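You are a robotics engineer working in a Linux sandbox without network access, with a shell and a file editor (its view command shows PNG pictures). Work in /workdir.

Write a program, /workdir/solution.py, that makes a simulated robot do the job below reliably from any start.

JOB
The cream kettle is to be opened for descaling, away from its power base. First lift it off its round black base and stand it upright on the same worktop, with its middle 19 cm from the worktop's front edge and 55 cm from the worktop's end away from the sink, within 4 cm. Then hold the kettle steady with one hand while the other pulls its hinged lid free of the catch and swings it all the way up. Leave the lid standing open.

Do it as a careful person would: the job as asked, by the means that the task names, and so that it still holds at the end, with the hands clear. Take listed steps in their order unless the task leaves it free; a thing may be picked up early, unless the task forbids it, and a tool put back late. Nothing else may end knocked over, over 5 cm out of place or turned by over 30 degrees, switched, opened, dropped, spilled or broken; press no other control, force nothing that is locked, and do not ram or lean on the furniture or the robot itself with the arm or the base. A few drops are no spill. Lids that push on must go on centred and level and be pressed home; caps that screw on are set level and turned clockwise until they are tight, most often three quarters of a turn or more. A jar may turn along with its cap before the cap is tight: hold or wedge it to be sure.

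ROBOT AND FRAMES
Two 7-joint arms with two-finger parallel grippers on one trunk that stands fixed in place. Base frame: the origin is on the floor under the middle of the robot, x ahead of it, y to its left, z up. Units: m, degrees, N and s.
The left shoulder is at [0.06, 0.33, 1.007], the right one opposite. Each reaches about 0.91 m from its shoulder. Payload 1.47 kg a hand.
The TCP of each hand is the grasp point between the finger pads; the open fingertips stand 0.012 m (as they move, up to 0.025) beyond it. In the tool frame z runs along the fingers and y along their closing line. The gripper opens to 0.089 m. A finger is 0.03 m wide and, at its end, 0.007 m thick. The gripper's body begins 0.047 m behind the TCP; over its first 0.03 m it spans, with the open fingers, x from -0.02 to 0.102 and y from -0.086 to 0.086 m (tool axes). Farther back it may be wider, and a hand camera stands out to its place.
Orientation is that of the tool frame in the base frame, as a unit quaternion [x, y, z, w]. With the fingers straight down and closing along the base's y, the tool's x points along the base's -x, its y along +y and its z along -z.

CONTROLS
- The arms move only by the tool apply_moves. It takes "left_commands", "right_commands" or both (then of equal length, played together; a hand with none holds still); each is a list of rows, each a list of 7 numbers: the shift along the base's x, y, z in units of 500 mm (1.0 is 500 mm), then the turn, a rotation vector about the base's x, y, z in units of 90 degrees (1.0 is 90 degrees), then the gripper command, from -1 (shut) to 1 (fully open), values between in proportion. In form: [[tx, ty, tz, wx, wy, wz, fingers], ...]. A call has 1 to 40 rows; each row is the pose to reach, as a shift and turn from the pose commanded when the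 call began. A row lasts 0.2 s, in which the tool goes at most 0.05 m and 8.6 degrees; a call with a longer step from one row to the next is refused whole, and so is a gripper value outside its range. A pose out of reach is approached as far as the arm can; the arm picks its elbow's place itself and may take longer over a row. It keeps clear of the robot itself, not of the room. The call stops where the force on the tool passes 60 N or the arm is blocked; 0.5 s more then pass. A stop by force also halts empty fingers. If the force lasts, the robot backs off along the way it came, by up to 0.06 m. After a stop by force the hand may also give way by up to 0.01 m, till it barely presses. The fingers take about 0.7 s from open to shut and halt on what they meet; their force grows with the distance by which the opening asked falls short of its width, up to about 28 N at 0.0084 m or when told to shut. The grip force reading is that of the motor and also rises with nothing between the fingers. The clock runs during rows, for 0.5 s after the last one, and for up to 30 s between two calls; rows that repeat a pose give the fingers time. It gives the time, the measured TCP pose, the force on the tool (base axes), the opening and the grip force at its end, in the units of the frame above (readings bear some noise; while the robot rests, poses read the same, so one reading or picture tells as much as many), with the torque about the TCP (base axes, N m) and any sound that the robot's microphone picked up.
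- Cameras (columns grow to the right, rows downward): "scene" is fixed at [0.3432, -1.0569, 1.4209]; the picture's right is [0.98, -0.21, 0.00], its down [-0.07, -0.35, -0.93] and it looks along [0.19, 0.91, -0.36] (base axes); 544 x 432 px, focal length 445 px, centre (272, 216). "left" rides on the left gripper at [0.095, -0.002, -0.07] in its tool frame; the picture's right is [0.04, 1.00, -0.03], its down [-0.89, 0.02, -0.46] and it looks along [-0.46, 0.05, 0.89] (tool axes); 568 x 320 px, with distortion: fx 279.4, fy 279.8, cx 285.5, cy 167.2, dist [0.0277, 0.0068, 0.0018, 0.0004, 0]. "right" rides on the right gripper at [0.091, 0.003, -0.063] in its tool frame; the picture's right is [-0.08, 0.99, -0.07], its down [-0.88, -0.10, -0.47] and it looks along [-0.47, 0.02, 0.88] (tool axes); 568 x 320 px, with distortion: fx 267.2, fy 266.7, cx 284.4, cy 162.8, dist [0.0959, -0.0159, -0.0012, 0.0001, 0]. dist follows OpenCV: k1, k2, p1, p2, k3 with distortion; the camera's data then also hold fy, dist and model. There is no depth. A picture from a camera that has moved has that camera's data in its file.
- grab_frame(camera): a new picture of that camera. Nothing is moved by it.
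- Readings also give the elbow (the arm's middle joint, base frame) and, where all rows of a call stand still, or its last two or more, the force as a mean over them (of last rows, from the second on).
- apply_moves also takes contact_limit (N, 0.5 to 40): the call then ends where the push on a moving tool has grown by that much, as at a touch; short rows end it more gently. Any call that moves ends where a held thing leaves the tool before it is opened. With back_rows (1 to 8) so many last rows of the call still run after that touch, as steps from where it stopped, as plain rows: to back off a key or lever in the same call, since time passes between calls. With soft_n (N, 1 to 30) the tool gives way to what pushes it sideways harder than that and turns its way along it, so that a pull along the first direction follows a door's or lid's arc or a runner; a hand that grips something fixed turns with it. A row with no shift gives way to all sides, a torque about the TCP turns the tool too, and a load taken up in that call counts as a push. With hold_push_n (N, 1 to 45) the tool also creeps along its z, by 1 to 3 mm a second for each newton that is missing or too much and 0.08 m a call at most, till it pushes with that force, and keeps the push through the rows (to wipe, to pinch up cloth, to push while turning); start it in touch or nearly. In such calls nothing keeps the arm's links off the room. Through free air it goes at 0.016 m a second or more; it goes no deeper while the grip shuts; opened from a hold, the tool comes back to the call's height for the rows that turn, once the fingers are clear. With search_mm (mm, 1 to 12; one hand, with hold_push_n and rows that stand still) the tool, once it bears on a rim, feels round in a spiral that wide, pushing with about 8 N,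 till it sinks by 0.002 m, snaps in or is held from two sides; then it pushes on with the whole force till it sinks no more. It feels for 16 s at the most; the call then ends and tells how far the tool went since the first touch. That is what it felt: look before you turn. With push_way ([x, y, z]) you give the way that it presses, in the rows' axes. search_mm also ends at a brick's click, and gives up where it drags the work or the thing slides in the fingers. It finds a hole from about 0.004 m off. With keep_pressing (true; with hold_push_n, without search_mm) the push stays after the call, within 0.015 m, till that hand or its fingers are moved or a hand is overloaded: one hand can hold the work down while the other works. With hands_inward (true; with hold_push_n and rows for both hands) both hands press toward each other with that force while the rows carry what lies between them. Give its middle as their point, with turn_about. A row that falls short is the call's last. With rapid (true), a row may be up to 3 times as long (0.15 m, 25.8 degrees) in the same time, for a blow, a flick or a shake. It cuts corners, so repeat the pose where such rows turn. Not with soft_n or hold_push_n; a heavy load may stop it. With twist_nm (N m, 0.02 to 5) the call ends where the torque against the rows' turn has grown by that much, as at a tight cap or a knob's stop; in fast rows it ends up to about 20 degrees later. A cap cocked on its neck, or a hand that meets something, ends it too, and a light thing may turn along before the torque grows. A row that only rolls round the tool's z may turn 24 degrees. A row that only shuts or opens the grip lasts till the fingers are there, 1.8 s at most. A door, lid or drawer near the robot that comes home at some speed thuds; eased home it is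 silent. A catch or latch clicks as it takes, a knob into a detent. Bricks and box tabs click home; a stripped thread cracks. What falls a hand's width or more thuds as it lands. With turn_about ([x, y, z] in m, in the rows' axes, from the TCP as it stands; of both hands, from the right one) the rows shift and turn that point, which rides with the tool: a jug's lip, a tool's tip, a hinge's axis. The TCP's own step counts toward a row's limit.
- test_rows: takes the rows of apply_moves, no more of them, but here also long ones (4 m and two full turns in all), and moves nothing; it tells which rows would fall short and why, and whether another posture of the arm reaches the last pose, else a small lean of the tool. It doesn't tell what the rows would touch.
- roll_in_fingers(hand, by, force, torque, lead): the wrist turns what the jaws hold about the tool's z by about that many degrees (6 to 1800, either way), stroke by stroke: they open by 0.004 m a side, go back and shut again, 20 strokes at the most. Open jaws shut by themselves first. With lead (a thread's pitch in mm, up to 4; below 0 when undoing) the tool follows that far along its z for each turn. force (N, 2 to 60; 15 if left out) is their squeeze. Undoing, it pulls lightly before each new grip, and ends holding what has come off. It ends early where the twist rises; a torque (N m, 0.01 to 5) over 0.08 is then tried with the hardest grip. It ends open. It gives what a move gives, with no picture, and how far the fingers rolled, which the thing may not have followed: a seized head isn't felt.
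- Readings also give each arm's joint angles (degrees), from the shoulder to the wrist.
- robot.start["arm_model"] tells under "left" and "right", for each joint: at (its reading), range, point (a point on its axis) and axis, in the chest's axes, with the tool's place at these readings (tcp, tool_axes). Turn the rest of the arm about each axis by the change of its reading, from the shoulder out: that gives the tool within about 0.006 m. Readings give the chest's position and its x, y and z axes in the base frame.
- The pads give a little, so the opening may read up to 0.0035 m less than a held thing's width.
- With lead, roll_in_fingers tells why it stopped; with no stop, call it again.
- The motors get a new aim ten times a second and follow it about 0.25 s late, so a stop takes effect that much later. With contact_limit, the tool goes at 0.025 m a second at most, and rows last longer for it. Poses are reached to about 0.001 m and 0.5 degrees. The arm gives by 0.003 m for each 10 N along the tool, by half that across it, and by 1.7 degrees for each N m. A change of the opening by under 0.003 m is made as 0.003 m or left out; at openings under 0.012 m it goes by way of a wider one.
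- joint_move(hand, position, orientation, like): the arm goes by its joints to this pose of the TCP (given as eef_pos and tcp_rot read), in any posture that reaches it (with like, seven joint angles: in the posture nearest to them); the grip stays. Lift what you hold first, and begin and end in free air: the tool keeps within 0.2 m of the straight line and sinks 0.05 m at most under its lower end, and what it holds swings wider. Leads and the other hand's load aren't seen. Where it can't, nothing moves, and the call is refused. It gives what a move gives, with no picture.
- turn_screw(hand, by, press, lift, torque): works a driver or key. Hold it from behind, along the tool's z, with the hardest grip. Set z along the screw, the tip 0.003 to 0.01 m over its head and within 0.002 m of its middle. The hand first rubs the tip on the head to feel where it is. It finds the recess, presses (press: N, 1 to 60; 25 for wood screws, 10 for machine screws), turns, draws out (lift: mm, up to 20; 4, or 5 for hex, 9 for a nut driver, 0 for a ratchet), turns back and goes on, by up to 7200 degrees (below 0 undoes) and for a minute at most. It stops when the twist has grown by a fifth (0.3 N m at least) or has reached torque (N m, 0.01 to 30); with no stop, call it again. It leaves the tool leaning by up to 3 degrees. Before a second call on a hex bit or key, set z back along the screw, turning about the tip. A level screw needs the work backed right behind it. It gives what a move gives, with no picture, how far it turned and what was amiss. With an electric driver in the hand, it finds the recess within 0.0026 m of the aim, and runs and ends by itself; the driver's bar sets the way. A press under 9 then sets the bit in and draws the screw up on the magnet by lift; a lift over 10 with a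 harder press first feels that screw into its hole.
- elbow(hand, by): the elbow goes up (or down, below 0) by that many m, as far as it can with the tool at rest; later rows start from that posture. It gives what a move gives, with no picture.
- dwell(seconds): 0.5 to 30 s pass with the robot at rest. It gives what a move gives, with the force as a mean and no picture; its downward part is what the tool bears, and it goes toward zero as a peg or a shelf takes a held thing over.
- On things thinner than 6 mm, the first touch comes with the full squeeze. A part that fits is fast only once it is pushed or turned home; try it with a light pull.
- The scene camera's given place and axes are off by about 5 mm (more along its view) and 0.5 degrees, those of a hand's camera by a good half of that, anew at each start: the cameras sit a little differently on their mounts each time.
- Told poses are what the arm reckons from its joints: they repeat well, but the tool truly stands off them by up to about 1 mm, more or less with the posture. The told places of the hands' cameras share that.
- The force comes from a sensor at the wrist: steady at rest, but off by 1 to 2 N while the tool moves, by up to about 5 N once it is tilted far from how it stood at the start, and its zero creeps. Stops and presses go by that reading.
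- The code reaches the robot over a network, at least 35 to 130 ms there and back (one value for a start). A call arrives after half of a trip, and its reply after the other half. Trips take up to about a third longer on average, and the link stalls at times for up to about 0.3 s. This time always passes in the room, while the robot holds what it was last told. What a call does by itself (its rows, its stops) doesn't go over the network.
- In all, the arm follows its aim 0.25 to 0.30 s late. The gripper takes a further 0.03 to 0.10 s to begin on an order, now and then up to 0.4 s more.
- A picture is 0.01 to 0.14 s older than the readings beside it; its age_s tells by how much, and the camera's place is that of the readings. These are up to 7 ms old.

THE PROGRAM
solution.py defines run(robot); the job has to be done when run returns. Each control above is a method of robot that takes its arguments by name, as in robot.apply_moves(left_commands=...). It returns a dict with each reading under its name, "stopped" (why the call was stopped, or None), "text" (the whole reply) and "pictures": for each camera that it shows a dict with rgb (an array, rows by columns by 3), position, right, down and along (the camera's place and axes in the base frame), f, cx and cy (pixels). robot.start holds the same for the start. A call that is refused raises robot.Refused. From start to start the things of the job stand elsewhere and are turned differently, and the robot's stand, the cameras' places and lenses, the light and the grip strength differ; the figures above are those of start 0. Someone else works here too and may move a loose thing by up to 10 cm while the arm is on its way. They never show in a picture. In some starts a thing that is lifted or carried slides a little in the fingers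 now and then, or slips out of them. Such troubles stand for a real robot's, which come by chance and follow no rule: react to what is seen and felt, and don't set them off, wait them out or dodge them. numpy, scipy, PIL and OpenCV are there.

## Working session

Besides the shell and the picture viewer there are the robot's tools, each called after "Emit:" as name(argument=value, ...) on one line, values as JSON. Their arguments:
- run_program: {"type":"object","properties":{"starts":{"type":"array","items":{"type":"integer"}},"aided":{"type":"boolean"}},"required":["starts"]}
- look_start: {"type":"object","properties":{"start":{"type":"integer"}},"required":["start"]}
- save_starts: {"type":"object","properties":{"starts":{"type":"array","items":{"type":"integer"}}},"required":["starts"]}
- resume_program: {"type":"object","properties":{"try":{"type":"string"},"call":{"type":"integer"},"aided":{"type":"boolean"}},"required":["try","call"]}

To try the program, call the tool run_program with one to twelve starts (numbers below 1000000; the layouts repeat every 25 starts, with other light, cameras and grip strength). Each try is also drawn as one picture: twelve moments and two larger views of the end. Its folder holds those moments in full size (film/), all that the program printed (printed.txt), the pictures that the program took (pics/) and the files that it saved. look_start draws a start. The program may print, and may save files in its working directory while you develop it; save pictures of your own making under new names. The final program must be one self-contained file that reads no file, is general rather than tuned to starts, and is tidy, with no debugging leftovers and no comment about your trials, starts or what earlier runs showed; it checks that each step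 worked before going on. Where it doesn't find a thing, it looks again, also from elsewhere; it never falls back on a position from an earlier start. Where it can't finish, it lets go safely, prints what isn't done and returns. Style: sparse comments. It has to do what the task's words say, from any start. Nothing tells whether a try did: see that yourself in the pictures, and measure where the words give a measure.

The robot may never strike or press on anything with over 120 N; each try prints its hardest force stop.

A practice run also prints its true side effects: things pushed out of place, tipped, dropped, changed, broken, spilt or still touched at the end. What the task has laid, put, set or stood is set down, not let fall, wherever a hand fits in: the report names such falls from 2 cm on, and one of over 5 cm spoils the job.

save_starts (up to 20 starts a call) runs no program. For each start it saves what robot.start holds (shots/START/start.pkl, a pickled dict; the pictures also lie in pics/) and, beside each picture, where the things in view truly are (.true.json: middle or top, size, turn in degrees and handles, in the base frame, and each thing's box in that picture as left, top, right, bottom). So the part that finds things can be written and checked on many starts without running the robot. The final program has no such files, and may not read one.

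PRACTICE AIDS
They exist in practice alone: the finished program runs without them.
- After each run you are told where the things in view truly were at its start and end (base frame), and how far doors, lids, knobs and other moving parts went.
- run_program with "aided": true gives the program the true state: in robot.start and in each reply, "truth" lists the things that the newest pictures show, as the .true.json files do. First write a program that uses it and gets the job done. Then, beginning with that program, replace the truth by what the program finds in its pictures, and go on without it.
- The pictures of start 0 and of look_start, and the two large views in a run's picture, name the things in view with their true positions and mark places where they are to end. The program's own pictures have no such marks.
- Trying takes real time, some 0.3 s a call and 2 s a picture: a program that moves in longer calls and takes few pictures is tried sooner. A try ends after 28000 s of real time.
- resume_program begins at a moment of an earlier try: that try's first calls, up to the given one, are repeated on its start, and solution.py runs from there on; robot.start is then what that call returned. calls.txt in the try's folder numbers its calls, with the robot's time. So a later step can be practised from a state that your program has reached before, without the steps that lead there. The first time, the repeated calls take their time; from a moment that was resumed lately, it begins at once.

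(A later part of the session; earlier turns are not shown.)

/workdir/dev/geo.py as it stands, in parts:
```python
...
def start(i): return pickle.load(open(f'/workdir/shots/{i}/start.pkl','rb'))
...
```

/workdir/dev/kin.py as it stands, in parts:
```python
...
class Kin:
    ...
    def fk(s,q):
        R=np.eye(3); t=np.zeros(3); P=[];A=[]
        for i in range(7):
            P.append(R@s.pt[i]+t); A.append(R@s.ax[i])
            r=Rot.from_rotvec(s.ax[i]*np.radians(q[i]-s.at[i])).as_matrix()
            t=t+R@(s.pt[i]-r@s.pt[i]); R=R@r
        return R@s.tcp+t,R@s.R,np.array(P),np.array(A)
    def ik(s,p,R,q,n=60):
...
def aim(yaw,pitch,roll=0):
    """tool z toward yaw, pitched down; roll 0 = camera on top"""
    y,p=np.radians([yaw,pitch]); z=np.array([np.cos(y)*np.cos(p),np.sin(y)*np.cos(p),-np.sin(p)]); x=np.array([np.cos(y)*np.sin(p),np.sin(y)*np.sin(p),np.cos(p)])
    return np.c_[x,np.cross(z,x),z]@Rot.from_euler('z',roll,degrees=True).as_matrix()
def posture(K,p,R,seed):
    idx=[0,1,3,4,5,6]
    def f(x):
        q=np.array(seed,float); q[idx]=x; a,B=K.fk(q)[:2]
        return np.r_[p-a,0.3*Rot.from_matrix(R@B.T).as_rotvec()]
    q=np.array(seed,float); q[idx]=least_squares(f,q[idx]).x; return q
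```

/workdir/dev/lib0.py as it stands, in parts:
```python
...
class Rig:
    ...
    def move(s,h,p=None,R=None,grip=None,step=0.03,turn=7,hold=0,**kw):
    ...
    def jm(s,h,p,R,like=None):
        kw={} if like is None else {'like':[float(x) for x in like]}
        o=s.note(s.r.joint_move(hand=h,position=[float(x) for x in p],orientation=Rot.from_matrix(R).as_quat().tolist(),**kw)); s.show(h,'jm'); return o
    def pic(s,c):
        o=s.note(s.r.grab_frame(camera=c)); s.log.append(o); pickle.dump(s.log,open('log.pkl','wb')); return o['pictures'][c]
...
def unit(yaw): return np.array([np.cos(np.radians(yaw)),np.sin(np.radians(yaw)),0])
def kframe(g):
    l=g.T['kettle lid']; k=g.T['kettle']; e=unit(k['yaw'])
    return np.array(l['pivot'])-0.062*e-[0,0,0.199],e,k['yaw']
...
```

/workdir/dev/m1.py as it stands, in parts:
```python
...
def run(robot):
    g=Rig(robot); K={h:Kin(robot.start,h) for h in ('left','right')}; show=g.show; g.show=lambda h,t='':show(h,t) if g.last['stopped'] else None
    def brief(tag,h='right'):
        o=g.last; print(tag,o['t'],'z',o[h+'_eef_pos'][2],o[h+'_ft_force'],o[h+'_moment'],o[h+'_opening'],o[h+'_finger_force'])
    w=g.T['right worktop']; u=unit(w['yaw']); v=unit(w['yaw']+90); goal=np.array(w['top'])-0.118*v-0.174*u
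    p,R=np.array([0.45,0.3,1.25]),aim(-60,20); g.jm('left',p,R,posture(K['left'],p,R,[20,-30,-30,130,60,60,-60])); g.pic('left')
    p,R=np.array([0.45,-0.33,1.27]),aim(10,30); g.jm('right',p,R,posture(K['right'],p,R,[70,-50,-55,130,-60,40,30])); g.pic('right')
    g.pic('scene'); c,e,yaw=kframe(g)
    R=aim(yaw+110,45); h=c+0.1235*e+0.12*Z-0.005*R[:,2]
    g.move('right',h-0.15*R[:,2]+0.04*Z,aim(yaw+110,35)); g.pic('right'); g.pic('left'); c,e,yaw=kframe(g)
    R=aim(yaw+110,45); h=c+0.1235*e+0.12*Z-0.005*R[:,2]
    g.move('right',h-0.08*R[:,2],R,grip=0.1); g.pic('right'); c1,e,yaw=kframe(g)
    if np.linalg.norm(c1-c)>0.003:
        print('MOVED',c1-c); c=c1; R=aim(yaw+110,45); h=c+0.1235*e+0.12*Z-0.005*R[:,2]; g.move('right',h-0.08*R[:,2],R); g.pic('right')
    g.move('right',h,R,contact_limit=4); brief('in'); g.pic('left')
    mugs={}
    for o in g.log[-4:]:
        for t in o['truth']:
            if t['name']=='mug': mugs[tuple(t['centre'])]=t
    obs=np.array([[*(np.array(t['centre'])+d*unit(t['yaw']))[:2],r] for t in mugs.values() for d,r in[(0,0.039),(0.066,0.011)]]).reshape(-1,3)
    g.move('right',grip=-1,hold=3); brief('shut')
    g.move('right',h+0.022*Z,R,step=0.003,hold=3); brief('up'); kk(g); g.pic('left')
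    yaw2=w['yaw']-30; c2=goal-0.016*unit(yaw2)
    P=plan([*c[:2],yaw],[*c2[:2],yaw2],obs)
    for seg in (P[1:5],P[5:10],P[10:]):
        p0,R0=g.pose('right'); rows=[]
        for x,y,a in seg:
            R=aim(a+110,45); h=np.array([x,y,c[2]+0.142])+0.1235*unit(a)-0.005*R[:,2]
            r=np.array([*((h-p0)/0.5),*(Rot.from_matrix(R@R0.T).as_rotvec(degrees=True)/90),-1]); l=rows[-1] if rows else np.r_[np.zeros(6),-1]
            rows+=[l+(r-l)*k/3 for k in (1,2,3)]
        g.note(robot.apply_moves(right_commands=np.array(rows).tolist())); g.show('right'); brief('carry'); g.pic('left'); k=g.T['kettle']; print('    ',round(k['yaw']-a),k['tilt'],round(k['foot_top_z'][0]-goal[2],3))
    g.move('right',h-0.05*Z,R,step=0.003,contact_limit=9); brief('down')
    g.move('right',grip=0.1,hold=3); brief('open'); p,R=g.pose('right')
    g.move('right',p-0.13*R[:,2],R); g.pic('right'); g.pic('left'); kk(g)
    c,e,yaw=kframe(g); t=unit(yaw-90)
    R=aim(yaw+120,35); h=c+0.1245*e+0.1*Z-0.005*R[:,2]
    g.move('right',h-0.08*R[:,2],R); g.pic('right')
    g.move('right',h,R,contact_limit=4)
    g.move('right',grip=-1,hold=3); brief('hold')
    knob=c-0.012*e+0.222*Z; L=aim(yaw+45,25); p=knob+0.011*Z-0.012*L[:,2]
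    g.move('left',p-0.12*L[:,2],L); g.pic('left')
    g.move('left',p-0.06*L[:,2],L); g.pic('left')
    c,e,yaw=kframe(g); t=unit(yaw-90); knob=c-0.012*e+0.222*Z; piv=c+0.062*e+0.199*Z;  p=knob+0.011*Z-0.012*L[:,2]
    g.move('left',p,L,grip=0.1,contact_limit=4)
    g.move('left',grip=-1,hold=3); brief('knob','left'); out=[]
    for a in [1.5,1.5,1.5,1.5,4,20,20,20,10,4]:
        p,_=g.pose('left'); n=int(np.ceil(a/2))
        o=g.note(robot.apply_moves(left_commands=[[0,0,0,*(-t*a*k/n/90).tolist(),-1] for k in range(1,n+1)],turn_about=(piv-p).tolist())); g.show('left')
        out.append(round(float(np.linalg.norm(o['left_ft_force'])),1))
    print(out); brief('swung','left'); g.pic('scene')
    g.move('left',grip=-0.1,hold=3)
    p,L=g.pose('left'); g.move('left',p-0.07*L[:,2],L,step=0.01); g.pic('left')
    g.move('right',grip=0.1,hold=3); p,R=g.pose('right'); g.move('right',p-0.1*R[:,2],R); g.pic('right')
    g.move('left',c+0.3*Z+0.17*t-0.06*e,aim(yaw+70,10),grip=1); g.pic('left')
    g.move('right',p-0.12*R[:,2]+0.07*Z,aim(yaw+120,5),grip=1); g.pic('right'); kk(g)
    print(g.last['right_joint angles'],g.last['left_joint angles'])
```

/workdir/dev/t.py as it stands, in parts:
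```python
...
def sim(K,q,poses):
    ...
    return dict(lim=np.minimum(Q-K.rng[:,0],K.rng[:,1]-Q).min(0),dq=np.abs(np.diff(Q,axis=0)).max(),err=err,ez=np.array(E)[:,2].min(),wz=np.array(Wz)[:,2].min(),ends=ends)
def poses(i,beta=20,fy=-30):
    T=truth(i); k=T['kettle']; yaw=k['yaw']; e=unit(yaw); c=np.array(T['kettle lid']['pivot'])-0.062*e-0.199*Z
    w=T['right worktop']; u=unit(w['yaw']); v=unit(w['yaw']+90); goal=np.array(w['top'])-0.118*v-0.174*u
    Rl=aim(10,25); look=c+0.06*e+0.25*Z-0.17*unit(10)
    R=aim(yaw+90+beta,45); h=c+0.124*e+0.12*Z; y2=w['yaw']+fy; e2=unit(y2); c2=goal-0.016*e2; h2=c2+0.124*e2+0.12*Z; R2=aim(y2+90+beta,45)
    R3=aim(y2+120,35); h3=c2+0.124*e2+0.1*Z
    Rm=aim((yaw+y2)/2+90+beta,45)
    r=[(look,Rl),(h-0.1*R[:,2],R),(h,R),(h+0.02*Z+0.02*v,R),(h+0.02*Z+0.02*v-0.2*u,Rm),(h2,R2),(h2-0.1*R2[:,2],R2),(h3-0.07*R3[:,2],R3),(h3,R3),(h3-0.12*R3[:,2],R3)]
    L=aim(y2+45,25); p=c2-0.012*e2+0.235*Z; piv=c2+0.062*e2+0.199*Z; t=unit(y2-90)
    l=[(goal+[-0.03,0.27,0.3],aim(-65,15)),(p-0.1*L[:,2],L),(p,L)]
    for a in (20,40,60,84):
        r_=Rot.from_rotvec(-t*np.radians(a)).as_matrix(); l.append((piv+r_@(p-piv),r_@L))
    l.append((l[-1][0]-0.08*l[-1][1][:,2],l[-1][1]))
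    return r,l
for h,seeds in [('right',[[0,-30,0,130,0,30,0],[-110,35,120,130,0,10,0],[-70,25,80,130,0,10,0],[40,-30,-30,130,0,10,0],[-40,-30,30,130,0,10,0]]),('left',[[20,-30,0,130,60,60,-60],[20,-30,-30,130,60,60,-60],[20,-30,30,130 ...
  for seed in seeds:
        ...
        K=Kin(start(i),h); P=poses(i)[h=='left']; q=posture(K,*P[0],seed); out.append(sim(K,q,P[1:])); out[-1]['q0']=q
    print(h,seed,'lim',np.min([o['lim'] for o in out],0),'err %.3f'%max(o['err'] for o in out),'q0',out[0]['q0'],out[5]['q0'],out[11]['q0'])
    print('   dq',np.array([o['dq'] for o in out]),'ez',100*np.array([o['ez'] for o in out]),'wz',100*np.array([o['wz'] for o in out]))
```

```bash
cd /workdir && python3 - <<'E'
for fy in (-15,-30):
  src=open('dev/t.py').read().split("for h,seeds in")[0]
  src=src.replace("beta=20,fy=-30","beta=0,fy=%d"%fy).replace("R3=aim(y2+120,35)","R3=aim(y2+110,28)").replace("r=[(look,Rl),","r=[(h-0.15*R[:,2]+0.04*Z,aim(yaw+90,35)),").replace("0.12*Z","0.13*Z")
  exec(src)
  K=Kin(start(0),'right')
  for seed in ([65,-67,-30,130,-62,58,36],[75,-72,-35,130,-72,58,40],[85,-78,-40,130,-80,58,40]):
    q0,e=K.ik(np.array([0.45,-0.33,1.27]),aim(5,32),seed); print(q0.round(1).tolist(),K.fk(q0)[2][3]*100)
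    out=[]
    for i in range(15):
        out.append(sim(K,q0,poses(i)[0]))
    print('   lim',np.min([o['lim'] for o in out],0),'err %.3f'%max(o['err'] for o in out),'dq',np.array([o['dq'] for o in out]).max().round(),'ez',(100*np.array([o['ez'] for o in out])).min().round(),'wz',round(100*min([o['wz'] for o in out])),'q2 end',np.array([o['ends'][5][1] for o in out]))
E
```

```text
[62.1, -66.6, -27.7, 131.4, -60.6, 62.3, 37.8] [ -4. -56. 117.]
   lim [ 0. 49. 49. 29. 67. 90. 58.] err 0.006 dq 15.0 ez 115.0 wz 112 q2 end [-20.  -4. -17. -10. -11. -14.  11. -10. -17. -16. -18. -22. -13.  18.   4.]
[69.5, -70.0, -28.0, 130.7, -66.0, 68.6, 40.6] [ -1. -58. 115.]
   lim [ 0. 45. 53. 32. 63. 84. 59.] err 0.005 dq 16.0 ez 112.0 wz 114 q2 end [-32. -17. -27. -23. -23. -19.  19. -25. -29. -28. -30. -33. -27. -14.  14.]
[75.5, -72.9, -27.8, 130.3, -70.1, 74.1, 42.6] [  2. -59. 114.]
   lim [11. 40. 63. 32. 59. 77. 60.] err 0.000 dq 7.0 ez 109.0 wz 114 q2 end [-41. -27. -36. -32. -33. -27. -26. -35. -38. -37. -39. -41. -36. -25. -18.]
[62.1, -66.6, -27.7, 131.4, -60.6, 62.3, 37.8] [ -4. -56. 117.]
   lim [ 0. 49. 54. 44. 73. 66. 52.] err 0.075 dq 16.0 ez 115.0 wz 115 q2 end [-19. -22. -10. -17. -12.  13.  20. -17. -22. -21. -21. -26. -18. -13.  13.]
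[69.5, -70.0, -28.0, 130.7, -66.0, 68.6, 40.6] [ -1. -58. 115.]
   lim [ 0. 45. 64. 46. 73. 66. 52.] err 0.075 dq 12.0 ez 112.0 wz 114 q2 end [-30. -23. -22. -24. -22. -10.  29. -26. -30. -29. -30. -34. -27. -17.  25.]
[75.5, -72.9, -27.8, 130.3, -70.1, 74.1, 42.6] [  2. -59. 114.]
   lim [ 0. 40. 60. 46. 70. 60. 52.] err 0.142 dq 7.0 ez 109.0 wz 115 q2 end [-38. -29. -32. -31. -30. -22. -40. -34. -37. -36. -37. -41. -34. -24. -41.]
```

```bash
cd /workdir && python3 - <<'E'
for fy in (-15,-30):
  src=open('dev/t.py').read().split("for h,seeds in")[0]
  src=src.replace("beta=20,fy=-30","beta=0,fy=%d"%fy).replace("R3=aim(y2+120,35)","R3=aim(y2+110,28)").replace("r=[(look,Rl),","r=[(h-0.15*R[:,2]+0.04*Z,aim(yaw+90,35)),").replace("0.12*Z","0.13*Z")
  exec(src)
  K=Kin(start(0),'right')
  for seed in ([-110,70,152,130,-66,68,40],[-104,73,152,130,-70,74,42]):
    q0,e=K.ik(np.array([0.45,-0.33,1.27]),aim(5,32),seed); print(q0.round(1).tolist())
    out=[]
    for i in range(15):
        out.append(sim(K,q0,poses(i)[0]))
    print('   lim',np.min([o['lim'] for o in out],0),'err %.3f'%max(o['err'] for o in out),'dq',np.array([o['dq'] for o in out]),'ez',(100*np.array([o['ez'] for o in out])).min().round(),'wz',round(100*min([o['wz'] for o in out])),'q2 end',np.array([o['ends'][5][1] for o in out]))
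print(np.array(out[6]['ends']))
for i in (0,1,11):
    qs=np.array(start(i)['right_joint angles']); P=np.array([K.fk(qs+(q0-qs)*t)[0] for t in np.linspace(0,1,7)]); print((P*100).round().tolist())
E
```

```text
[-110.6, 70.0, 152.0, 130.7, -66.0, 68.5, 40.6]
   lim [62. 48. 23. 33. 63. 84. 59.] err 0.000 dq [ 4.  5.  5.  5.  5.  4. 15.  5.  4.  4.  5.  5.  5.  5. 10.] ez 112.0 wz 114 q2 end [ 32.  17.  26.  23.  23.  19. -19.  25.  29.  28.  30.  33.  26.  14. -14.]
[-104.4, 72.9, 152.2, 130.3, -70.2, 74.2, 42.6]
   lim [70. 42. 23. 32. 59. 77. 60.] err 0.000 dq [4. 4. 4. 4. 5. 4. 7. 5. 5. 4. 5. 5. 4. 4. 6.] ez 109.0 wz 114 q2 end [41. 28. 36. 33. 33. 28. 26. 35. 38. 38. 39. 41. 36. 25. 18.]
[-110.6, 70.0, 152.0, 130.7, -66.0, 68.5, 40.6]
   lim [62. 48. 23. 46. 77. 69. 52.] err 0.000 dq [ 5.  8.  6.  6.  7. 12. 12.  6.  5.  5.  5.  5.  6.  9. 10.] ez 112.0 wz 114 q2 end [ 29.  23.  22.  24.  22.  10. -29.  26.  30.  29.  30.  33.  27.  17. -25.]
[-104.4, 72.9, 152.2, 130.3, -70.2, 74.2, 42.6]
   lim [70. 42. 23. 46. 71. 63. 51.] err 0.000 dq [5. 5. 4. 5. 5. 7. 5. 5. 5. 5. 5. 5. 5. 5. 9.] ez 109.0 wz 115 q2 end [38. 29. 32. 31. 30. 22. 31. 34. 37. 37. 37. 41. 34. 24. 25.]
[[-96.  31. 132. 116. -77.  72.  82.]
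 [-89.  27. 116. 115. -70.  63.  79.]
 [-68.  24.  85. 111. -75.  51.  81.]
 [-63.  27.  82. 105. -74.  54.  78.]
 [-15.  39.  65.  80. -81.  79.  89.]
 [ -1.  31.  70.  95. -72.  94. 115.]
 [ 10.  30.  71.  84. -69. 106. 113.]
 [-16.  14.  84. 120. -81.  78. 118.]
 [-12.  22.  74. 118. -91.  76. 119.]
 [-23.   9.  95. 119. -74.  80. 117.]]
[[29.0, -26.0, 131.0], [34.0, -18.0, 124.0], [42.0, -16.0, 110.0], [46.0, -17.0, 97.0], [48.0, -17.0, 95.0], [50.0, -21.0, 106.0], [45.0, -33.0, 127.0]]
[[28.0, -16.0, 132.0], [37.0, -12.0, 119.0], [43.0, -14.0, 106.0], [46.0, -16.0, 97.0], [48.0, -17.0, 97.0], [50.0, -22.0, 109.0], [45.0, -33.0, 127.0]]
[[27.0, -18.0, 133.0], [36.0, -13.0, 121.0], [44.0, -15.0, 107.0], [47.0, -17.0, 98.0], [49.0, -18.0, 98.0], [51.0, -23.0, 109.0], [45.0, -33.0, 127.0]]
```

```bash
cd /workdir && python3 - <<'E'
for fy in (-15,-30):
  src=open('dev/t.py').read().split("for h,seeds in")[0]
  src=src.replace("beta=20,fy=-30","beta=0,fy=%d"%fy).replace("R3=aim(y2+120,35)","R3=aim(y2+110,28)").replace("r=[(look,Rl),","r=[(h-0.15*R[:,2]+0.04*Z,aim(yaw+90,35)),").replace("0.12*Z","0.13*Z")
  exec(src)
  K=Kin(start(0),'right')
  for q3 in (5,12,20):
    out=[];dip=[]
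    for i in range(15):
        P=poses(i)[0]; R=P[2][1]; d=R[:,2]*[1,1,0]/np.hypot(*R[:2,2]); w=P[2][0]-0.22*d; S=np.array([0.06,-0.33,w[2]])
        p=S+0.24*(w-S)/np.linalg.norm(w-S)+0.22*d; p[2]=1.27; R=P[0][1]
        q0=posture(K,p,R,[0,-45,q3,130,0,45,0]); out.append(sim(K,q0,P))
        qs=np.array(start(i)['right_joint angles']); T=np.array([K.fk(qs+(q0-qs)*t)[0] for t in np.linspace(0,1,9)]); dip.append([T[:,2].min(),-T[:,2].max(),-T[:,0].max()])
    print(q3,'lim',np.min([o['lim'] for o in out],0),'err %.3f'%max(o['err'] for o in out),'dq',np.array([o['dq'] for o in out]),'ez',(100*np.array([o['ez'] for o in out])).min().round(),'wz',round(100*min([o['wz'] for o in out])),'dip',np.min(dip,0)*100)
    print('      q1 grasp',np.array([o['ends'][2][0] for o in out]),'q2 end',np.array([o['ends'][5][1] for o in out]))
E
```

```text
5 lim [ 65.  74. 113.  30.  73. 103.  56.] err 0.000 dq [6. 7. 7. 7. 8. 5. 7. 8. 5. 7. 7. 6. 6. 6. 7.] ez 121.0 wz 115 dip [ 127. -133.  -52.]
      q1 grasp [ -5. -11. -12.  -5.  -3. -20. -14.  -3.  -0.  -2.  -5.   2.   4. -19.  -6.] q2 end [ -4.   1.  -6.  -1.  -3. -10.  10.   1.  -0.  -2.   1.   8.  -1.  -5.   4.]
12 lim [ 93.  70. 105.  29.  74. 101.  56.] err 0.000 dq [7. 7. 8. 7. 8. 6. 7. 9. 6. 7. 8. 7. 6. 7. 7.] ez 121.0 wz 114 dip [ 127. -133.  -52.]
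      q1 grasp [-19. -26. -26. -19. -16. -35. -31. -15. -13. -16. -17.  -8.  -8. -35. -24.] q2 end [ -4.   1.  -7.  -2.  -3. -15.  12.   1.  -0.  -2.   1.   5.  -1.  -7.   5.]
20 lim [109.  65.  83.  28.  74.  97.  56.] err 0.000 dq [ 7. 10.  8.  7.  9.  6. 12. 10.  6.  7.  8.  7.  7.  8. 10.] ez 121.0 wz 112 dip [ 127. -133.  -52.]
      q1 grasp [-36. -49. -45. -38. -32. -53. -60. -29. -28. -34. -32. -19. -24. -54. -58.] q2 end [ -4.   2.  -9.  -2.  -4. -24.  20.   1.  -0.  -2.   1.   5.  -1. -17.  11.]
5 lim [ 47.  77. 107.  44.  91.  85.  55.] err 0.000 dq [8. 5. 7. 8. 6. 6. 5. 5. 7. 8. 6. 6. 7. 5. 5.] ez 120.0 wz 115 dip [ 127. -133.  -52.]
      q1 grasp [ -5. -11. -12.  -5.  -3. -20. -14.  -3.  -0.  -2.  -5.   2.   4. -19.  -6.] q2 end [ 3.  9.  0.  5.  3. -1. 17.  6.  8.  5.  7. 18.  5.  5. 12.]
12 lim [ 80.  76. 108.  44.  91.  81.  55.] err 0.000 dq [8. 5. 7. 8. 6. 6. 5. 5. 7. 9. 6. 5. 7. 6. 5.] ez 120.0 wz 115 dip [ 127. -133.  -52.]
      q1 grasp [-19. -26. -26. -19. -16. -35. -31. -15. -13. -16. -17.  -8.  -8. -35. -24.] q2 end [ 3. 10.  0.  6.  3. -1. 21.  6.  7.  5.  7. 12.  5.  7. 15.]
20 lim [102.  73.  90.  44.  87.  75.  55.] err 0.000 dq [ 8. 10.  8.  7.  6. 10.  9.  6.  7.  9.  6.  5.  7. 11. 10.] ez 121.0 wz 115 dip [ 127. -133.  -52.]
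      q1 grasp [-36. -49. -45. -38. -32. -53. -60. -29. -28. -34. -32. -19. -24. -54. -58.] q2 end [ 3. 13.  1.  7.  4. -7. 27.  7.  7.  6.  7. 10.  5. 12. 21.]
```

```bash
cd /workdir && python3 - <<'E'
s=open('dev/m1.py').read()
a=s.index("    p,R=np.array([0.45,-0.33,1.27])"); b=s.index("    mugs={}")
s=s[:a]+'''    c,e,yaw=kframe(g); d=unit(yaw+90); wr=c+0.124*e-0.22*d; S=np.array([0.06,-0.33,wr[2]])
    p=S+0.24*(wr-S)/np.linalg.norm(wr-S)+0.22*d; p[2]=1.27; R=aim(yaw+90,28)
    g.jm('right',p,R,posture(K['right'],p,R,[0,-45,5,130,0,45,0])); g.pic('right'); print(g.last['right_joint angles'])
    g.pic('scene'); c,e,yaw=kframe(g)
    def grasp(c,yaw): R=aim(yaw+90,45); return c+0.1235*unit(yaw)+0.132*Z-0.002*unit(yaw+90),R
    h,R=grasp(c,yaw)
    g.move('right',h-0.15*R[:,2]+0.02*Z,aim(yaw+90,33)); g.pic('right'); g.pic('left'); c,e,yaw=kframe(g)
    h,R=grasp(c,yaw)
    g.move('right',h-0.07*unit(yaw+90)+0.04*Z,R,grip=0); g.pic('right'); c1,e,yaw=kframe(g)
    if np.linalg.norm(c1-c)>0.003:
        print('MOVED',c1-c); c=c1; h,R=grasp(c,yaw); g.move('right',h-0.07*unit(yaw+90)+0.04*Z,R); g.pic('right')
    g.move('right',h-0.007*unit(yaw+90),R,contact_limit=4); g.pic('left')
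    g.move('right',grip=-0.28,hold=1); g.move('right',h,R,step=0.002,contact_limit=3); brief('in')
'''+s[b:]
s=s.replace("R=aim(a+110,45); h=np.array([x,y,c[2]+0.142])+0.1235*unit(a)-0.005*R[:,2]","h,R=grasp(np.array([x,y,c[2]+0.022]),a)")
s=s.replace("w['yaw']-30","w['yaw']-18").replace("R=aim(yaw+120,35); h=c+0.1245*e+0.1*Z","R=aim(yaw+110,28); h=c+0.1245*e+0.105*Z").replace("g.move('right',grip=0.1,hold=3); brief('open')","g.move('right',grip=-0.15,hold=3); brief('open')").replace("g.move('right',h-0.08*R[:,2],R); g.pic('right')","g.move('right',h-0.08*R[:,2],R,grip=0.1); g.pic('right')").replace("L=aim(yaw+45,25)","L=aim(yaw+40,25)")
s=s.replace("rows+=[l+(r-l)*k/3 for k in (1,2,3)]","rows+=[l+(r-l)*k/4 for k in (1,2,3,4)]")
s=s.replace("g.move('left',c+0.3*Z+0.17*t-0.06*e,aim(yaw+70,10),grip=1)","g.move('left',c+0.33*Z+0.12*t-0.12*e,aim(yaw+50,20),grip=1)")
open('dev/m1.py','w').write(s)
E
cat dev/kin.py dev/lib0.py dev/m1.py > solution.py
```

```text
(no output)
```

Emit:
run_program(starts=[11,5,6], aided=true)

```text
start 11: the program ran to its end; ended at 86 s after 62 calls; force stops 0; side effects: none; picture: runs/011_start11/film.png
truly, at the start (base frame, m): kettle middle [0.764, -0.197, 1.023], turned -70.0 degrees; right worktop top [0.681, -0.054, 0.909], turned -88.0 degrees; kettle lid middle [0.755, -0.17, 1.124], turned to -0.0 degrees (shut 0.0, open 82.0); mug middle [0.47, -0.28, 0.957], turned 20.0 degrees
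truly, at the end (base frame, m): kettle middle [0.548, 0.106, 1.007], turned -110.0 degrees; right worktop top [0.681, -0.054, 0.909], turned -88.0 degrees; kettle lid middle [0.541, 0.085, 1.166], turned to 82.0 degrees (shut 0.0, open 82.0); kettle switch middle [0.449, 0.116, 0.931], turned to 0.0 degrees (shut 0.0, open 14.0); mug middle [0.57, -0.08, 0.957], turned 111.0 degrees; mug middle [0.47, -0.28, 0.957], turned 20.0 degrees; top drawer middle [0.62, -0.113, 0.786], slid to 0.0 (shut 0.0, open 0.475)
truly, parts that move: kettle lid turns from 0 (shut) to 82 (open) degrees: -0 at the start, -0 to 82 on the way, 82 at the end; kettle switch turns from 0 (shut) to 14 (open) degrees: 0 at the start, 0 to 0 on the way, 0 at the end; top drawer slides from 0 (shut) to 475 (open) mm: 0 at the start, 0 to 0 on the way, 0 at the end; second drawer slides from 0 (shut) to 475 (open) mm: 0 at the start, 0 to 0 on the way, 0 at the end
[-3.1, -39.5, 5.2, 131.2, 36.7, 31.9, -38.3]
in 15.6 z 1.0577 [-0.1, 0.3, 0.1] [-0.02, 0.0, -0.03] 0.0315 0.0
shut 17.2 z 1.0574 [0.2, 1.0, 0.1] [-0.5, -0.18, -0.04] 0.0248 23.7
up 20.8 z 1.0784 [0.1, -0.1, -11.3] [-1.14, -0.42, -0.01] 0.0248 23.2
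   kettle [0.764, -0.197, 1.046] -70.0 1 [0.945, 1.146] lid -0.0
gaps [84. 73. 67. 63. 44. 35. 34. 35. 38. 41. 43. 41. 33. 35. 22.] end [-0.0002  0.0008 -5.7861]
carry 25.7 z 1.0793 [0.1, -0.1, -11.2] [-1.21, -0.2, 0.01] 0.0252 23.7
     1 1 0.037
carry 31.3 z 1.0787 [-0.2, -0.1, -11.2] [-1.21, 0.14, 0.01] 0.0252 24.0
     1 1 0.036
carry 36.0 z 1.0795 [-0.1, 0.2, -12.1] [-1.24, 0.29, -0.04] 0.0252 23.4
     1 1 0.036
move right t 40.0 p [0.5127, 0.0182, 1.0398] F [-0.3, -0.1, -7.4] M [-0.95, 0.33, 0.02] open 0.0252 24.0 q [98.6, 10.3, -50.9, 108.4, -42.4, 55.7, 93.1] stop stopped in row 17 (right hand): the force on the tool changed by as much as was asked; the commanded pose now lies on the row's line, as far along as the tool got [] []
down 40.0 z 1.0398 [-0.3, -0.1, -7.4] [-0.95, 0.33, 0.02] 0.0252 24.0
open 42.4 z 1.039 [0.1, 0.2, 0.0] [-0.01, 0.02, -0.03] 0.0374 0.0
   kettle [0.548, 0.105, 1.007] -110.0 0 [0.909, 1.105] lid -0.0
hold 51.6 z 1.016 [0.0, 0.1, 0.5] [-0.49, 0.08, -0.03] 0.0241 23.7
knob 59.2 z 1.1469 [1.3, 0.7, 0.8] [0.03, 0.05, -0.1] 0.0234 23.6
[2.4, 1.7, 1.1, 1.4, 1.1, 1.8, 1.4, 2.5, 2.0, 2.3]
swung 73.9 z 1.1943 [2.2, 0.6, -0.5] [-0.23, 0.16, 0.13] 0.0234 24.0
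   kettle [0.548, 0.106, 1.007] -110.0 0 [0.909, 1.105] lid 82.0
[101.8, -28.4, -31.0, 142.7, -110.4, 71.1, 117.2] [43.8, -43.8, -44.2, 125.9, 36.8, 52.8, -75.8]

start 5: the program ran to its end; ended at 91 s after 62 calls; force stops 0; side effects: none; picture: runs/011_start5/film.png
truly, at the start (base frame, m): kettle middle [0.658, -0.278, 1.028], turned -103.0 degrees; right worktop top [0.614, -0.127, 0.914], turned -95.0 degrees; kettle lid middle [0.664, -0.251, 1.128], turned to -0.0 degrees (shut 0.0, open 82.0); mug middle [0.392, -0.28, 0.961], turned 117.0 degrees
truly, at the end (base frame, m): kettle middle [0.505, 0.045, 1.012], turned -112.0 degrees; right worktop top [0.614, -0.127, 0.914], turned -95.0 degrees; kettle lid middle [0.498, 0.024, 1.17], turned to 82.0 degrees (shut 0.0, open 82.0); kettle switch middle [0.407, 0.059, 0.936], turned to 0.0 degrees (shut 0.0, open 14.0); mug middle [0.392, -0.28, 0.961], turned 117.0 degrees; kettle base middle [0.665, -0.247, 0.925], turned -103.0 degrees
truly, parts that move: kettle lid turns from 0 (shut) to 82 (open) degrees: -0 at the start, -0 to 82 on the way, 82 at the end; kettle switch turns from 0 (shut) to 14 (open) degrees: 0 at the start, 0 to 0 on the way, 0 at the end
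[-10.3, -39.2, 5.1, 133.1, -11.0, 24.6, 15.9]
in 19.1 z 1.0609 [-0.3, 0.2, -0.2] [-0.04, -0.04, -0.01] 0.032 0.0
shut 21.5 z 1.0608 [-0.4, -0.6, 0.2] [-1.08, 0.29, -0.01] 0.0236 27.9
up 25.1 z 1.0836 [-0.1, -0.4, -12.9] [-1.33, 0.32, 0.05] 0.0276 28.1
   kettle [0.654, -0.278, 1.048] -101.0 2 [0.945, 1.15] lid -0.0
gaps [ 80.  91.  89.  89.  94. 103. 115. 124. 125. 129. 137. 148. 160. 170. 182.] end [ 0.0001 -0.0002  0.1754]
carry 29.2 z 1.0832 [-0.1, 0.1, -12.6] [-1.35, 0.34, 0.01] 0.0276 28.0
     3 4 0.023
carry 34.0 z 1.0827 [-0.4, -0.3, -12.8] [-1.29, 0.37, 0.04] 0.0276 27.9
     2 4 0.022
carry 39.6 z 1.0829 [-0.3, 0.3, -12.6] [-1.29, 0.49, 0.0] 0.0276 28.5
     2 4 0.023
move right t 43.6 p [0.4674, -0.0411, 1.0467] F [-0.1, 0.7, -8.6] M [-1.1, 0.46, -0.02] open 0.0248 27.5 q [-21.2, -19.8, 65.1, 124.2, -31.0, 49.7, 86.1] stop stopped in row 16 (right hand): the force on the tool changed by as much as was asked; the commanded pose now lies on the row's line, as far along as the tool got [] []
down 43.6 z 1.0467 [-0.1, 0.7, -8.6] [-1.1, 0.46, -0.02] 0.0248 27.5
open 46.1 z 1.045 [-0.2, 0.3, 0.3] [-0.04, 0.03, -0.02] 0.0384 0.0
   kettle [0.507, 0.043, 1.012] -114.0 0 [0.914, 1.109] lid -0.0
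hold 55.3 z 1.0202 [-0.5, 0.1, 0.1] [-0.76, 0.08, 0.01] 0.0236 28.1
knob 63.0 z 1.1521 [1.1, -1.7, 0.4] [0.07, -0.16, 0.24] 0.0236 27.9
[3.0, 5.8, 8.4, 9.7, 11.8, 2.1, 1.4, 1.3, 1.4, 1.8]
swung 78.2 z 1.2004 [1.5, -1.0, 0.2] [0.14, 0.03, 0.02] 0.0236 28.2
   kettle [0.505, 0.045, 1.012] -112.0 0 [0.914, 1.109] lid 82.0
[-3.5, -69.3, 49.8, 156.5, -41.8, 8.5, 88.4] [42.2, -45.2, -36.1, 130.1, 40.3, 51.1, -74.4]

start 6: the program ran to its end; ended at 91 s after 62 calls; force stops 0; side effects: none; picture: runs/011_start6/film.png
truly, at the start (base frame, m): kettle middle [0.719, -0.248, 1.015], turned -119.0 degrees; right worktop top [0.684, -0.089, 0.901], turned -96.0 degrees; kettle lid middle [0.733, -0.224, 1.116], turned to -0.0 degrees (shut 0.0, open 82.0); mug middle [0.445, -0.372, 0.948], turned 7.0 degrees; mug middle [0.532, -0.234, 0.948], turned 89.0 degrees
truly, at the end (base frame, m): kettle middle [0.576, 0.083, 0.999], turned -113.0 degrees; right worktop top [0.684, -0.089, 0.901], turned -96.0 degrees; kettle lid middle [0.567, 0.062, 1.157], turned to 82.0 degrees (shut 0.0, open 82.0); kettle switch middle [0.477, 0.099, 0.923], turned to 0.0 degrees (shut 0.0, open 14.0); mug middle [0.532, -0.234, 0.948], turned 89.0 degrees; mug middle [0.445, -0.372, 0.948], turned 7.0 degrees; kettle base middle [0.737, -0.219, 0.912], turned -114.0 degrees
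truly, parts that move: kettle lid turns from 0 (shut) to 82 (open) degrees: -0 at the start, -0 to 82 on the way, 82 at the end; kettle switch turns from 0 (shut) to 14 (open) degrees: 0 at the start, 0 to 0 on the way, 0 at the end
[-4.6, -41.7, 5.4, 131.0, -37.5, 39.5, 48.0]
in 17.0 z 1.049 [-0.1, 0.0, 0.0] [-0.01, -0.02, 0.01] 0.0324 0.2
shut 18.6 z 1.0488 [1.3, -0.2, 0.2] [-0.56, 0.41, -0.08] 0.024 27.9
up 22.4 z 1.0711 [0.2, 0.1, -13.6] [-1.3, 0.67, -0.02] 0.0272 28.1
   kettle [0.716, -0.248, 1.034] -117.0 2 [0.932, 1.136] lid -0.0
gaps [ 29.  35.  39.  35.  37.  46.  48.  53.  48.  51.  62.  78.  97. 118. 140.] end [ 0.0001 -0.0002 -0.1093]
carry 26.5 z 1.0711 [0.0, -0.3, -13.3] [-1.23, 0.66, 0.03] 0.0272 27.6
     1 3 0.026
carry 31.4 z 1.0709 [0.1, 0.1, -13.6] [-1.31, 0.58, -0.03] 0.0276 27.9
     1 3 0.026
carry 36.2 z 1.0711 [0.0, 0.0, -13.5] [-1.32, 0.54, 0.0] 0.0276 28.1
     2 3 0.024
move right t 40.3 p [0.5386, -0.0009, 1.0341] F [0.1, 0.9, -8.3] M [-0.97, 0.48, 0.02] open 0.0264 26.4 q [12.3, 10.9, 39.2, 105.9, -57.4, 64.3, 100.5] stop stopped in row 17 (right hand): the force on the tool changed by as much as was asked; the commanded pose now lies on the row's line, as far along as the tool got [] []
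down 40.3 z 1.0341 [0.1, 0.9, -8.3] [-0.97, 0.48, 0.02] 0.0264 26.4
open 43.2 z 1.0312 [0.1, 0.0, 0.2] [0.01, 0.02, 0.0] 0.0376 0.1
   kettle [0.575, 0.082, 0.999] -113.0 0 [0.901, 1.097] lid -0.0
hold 52.5 z 1.0082 [0.2, 0.5, 1.0] [-0.72, 0.05, 0.02] 0.024 27.7
knob 61.5 z 1.1389 [-1.9, -0.4, 0.7] [-0.02, 0.1, -0.07] 0.0236 27.8
[2.9, 6.6, 4.0, 3.2, 2.4, 1.5, 1.5, 2.4, 2.7, 2.7]
swung 76.9 z 1.187 [2.4, 0.5, 1.1] [-0.03, -0.05, -0.03] 0.0236 27.9
   kettle [0.576, 0.083, 0.999] -113.0 0 [0.901, 1.097] lid 82.0
[10.5, -30.1, 40.3, 140.2, -98.2, 35.4, 127.3] [56.3, -40.1, -52.1, 121.1, 36.1, 50.5, -77.4]
```

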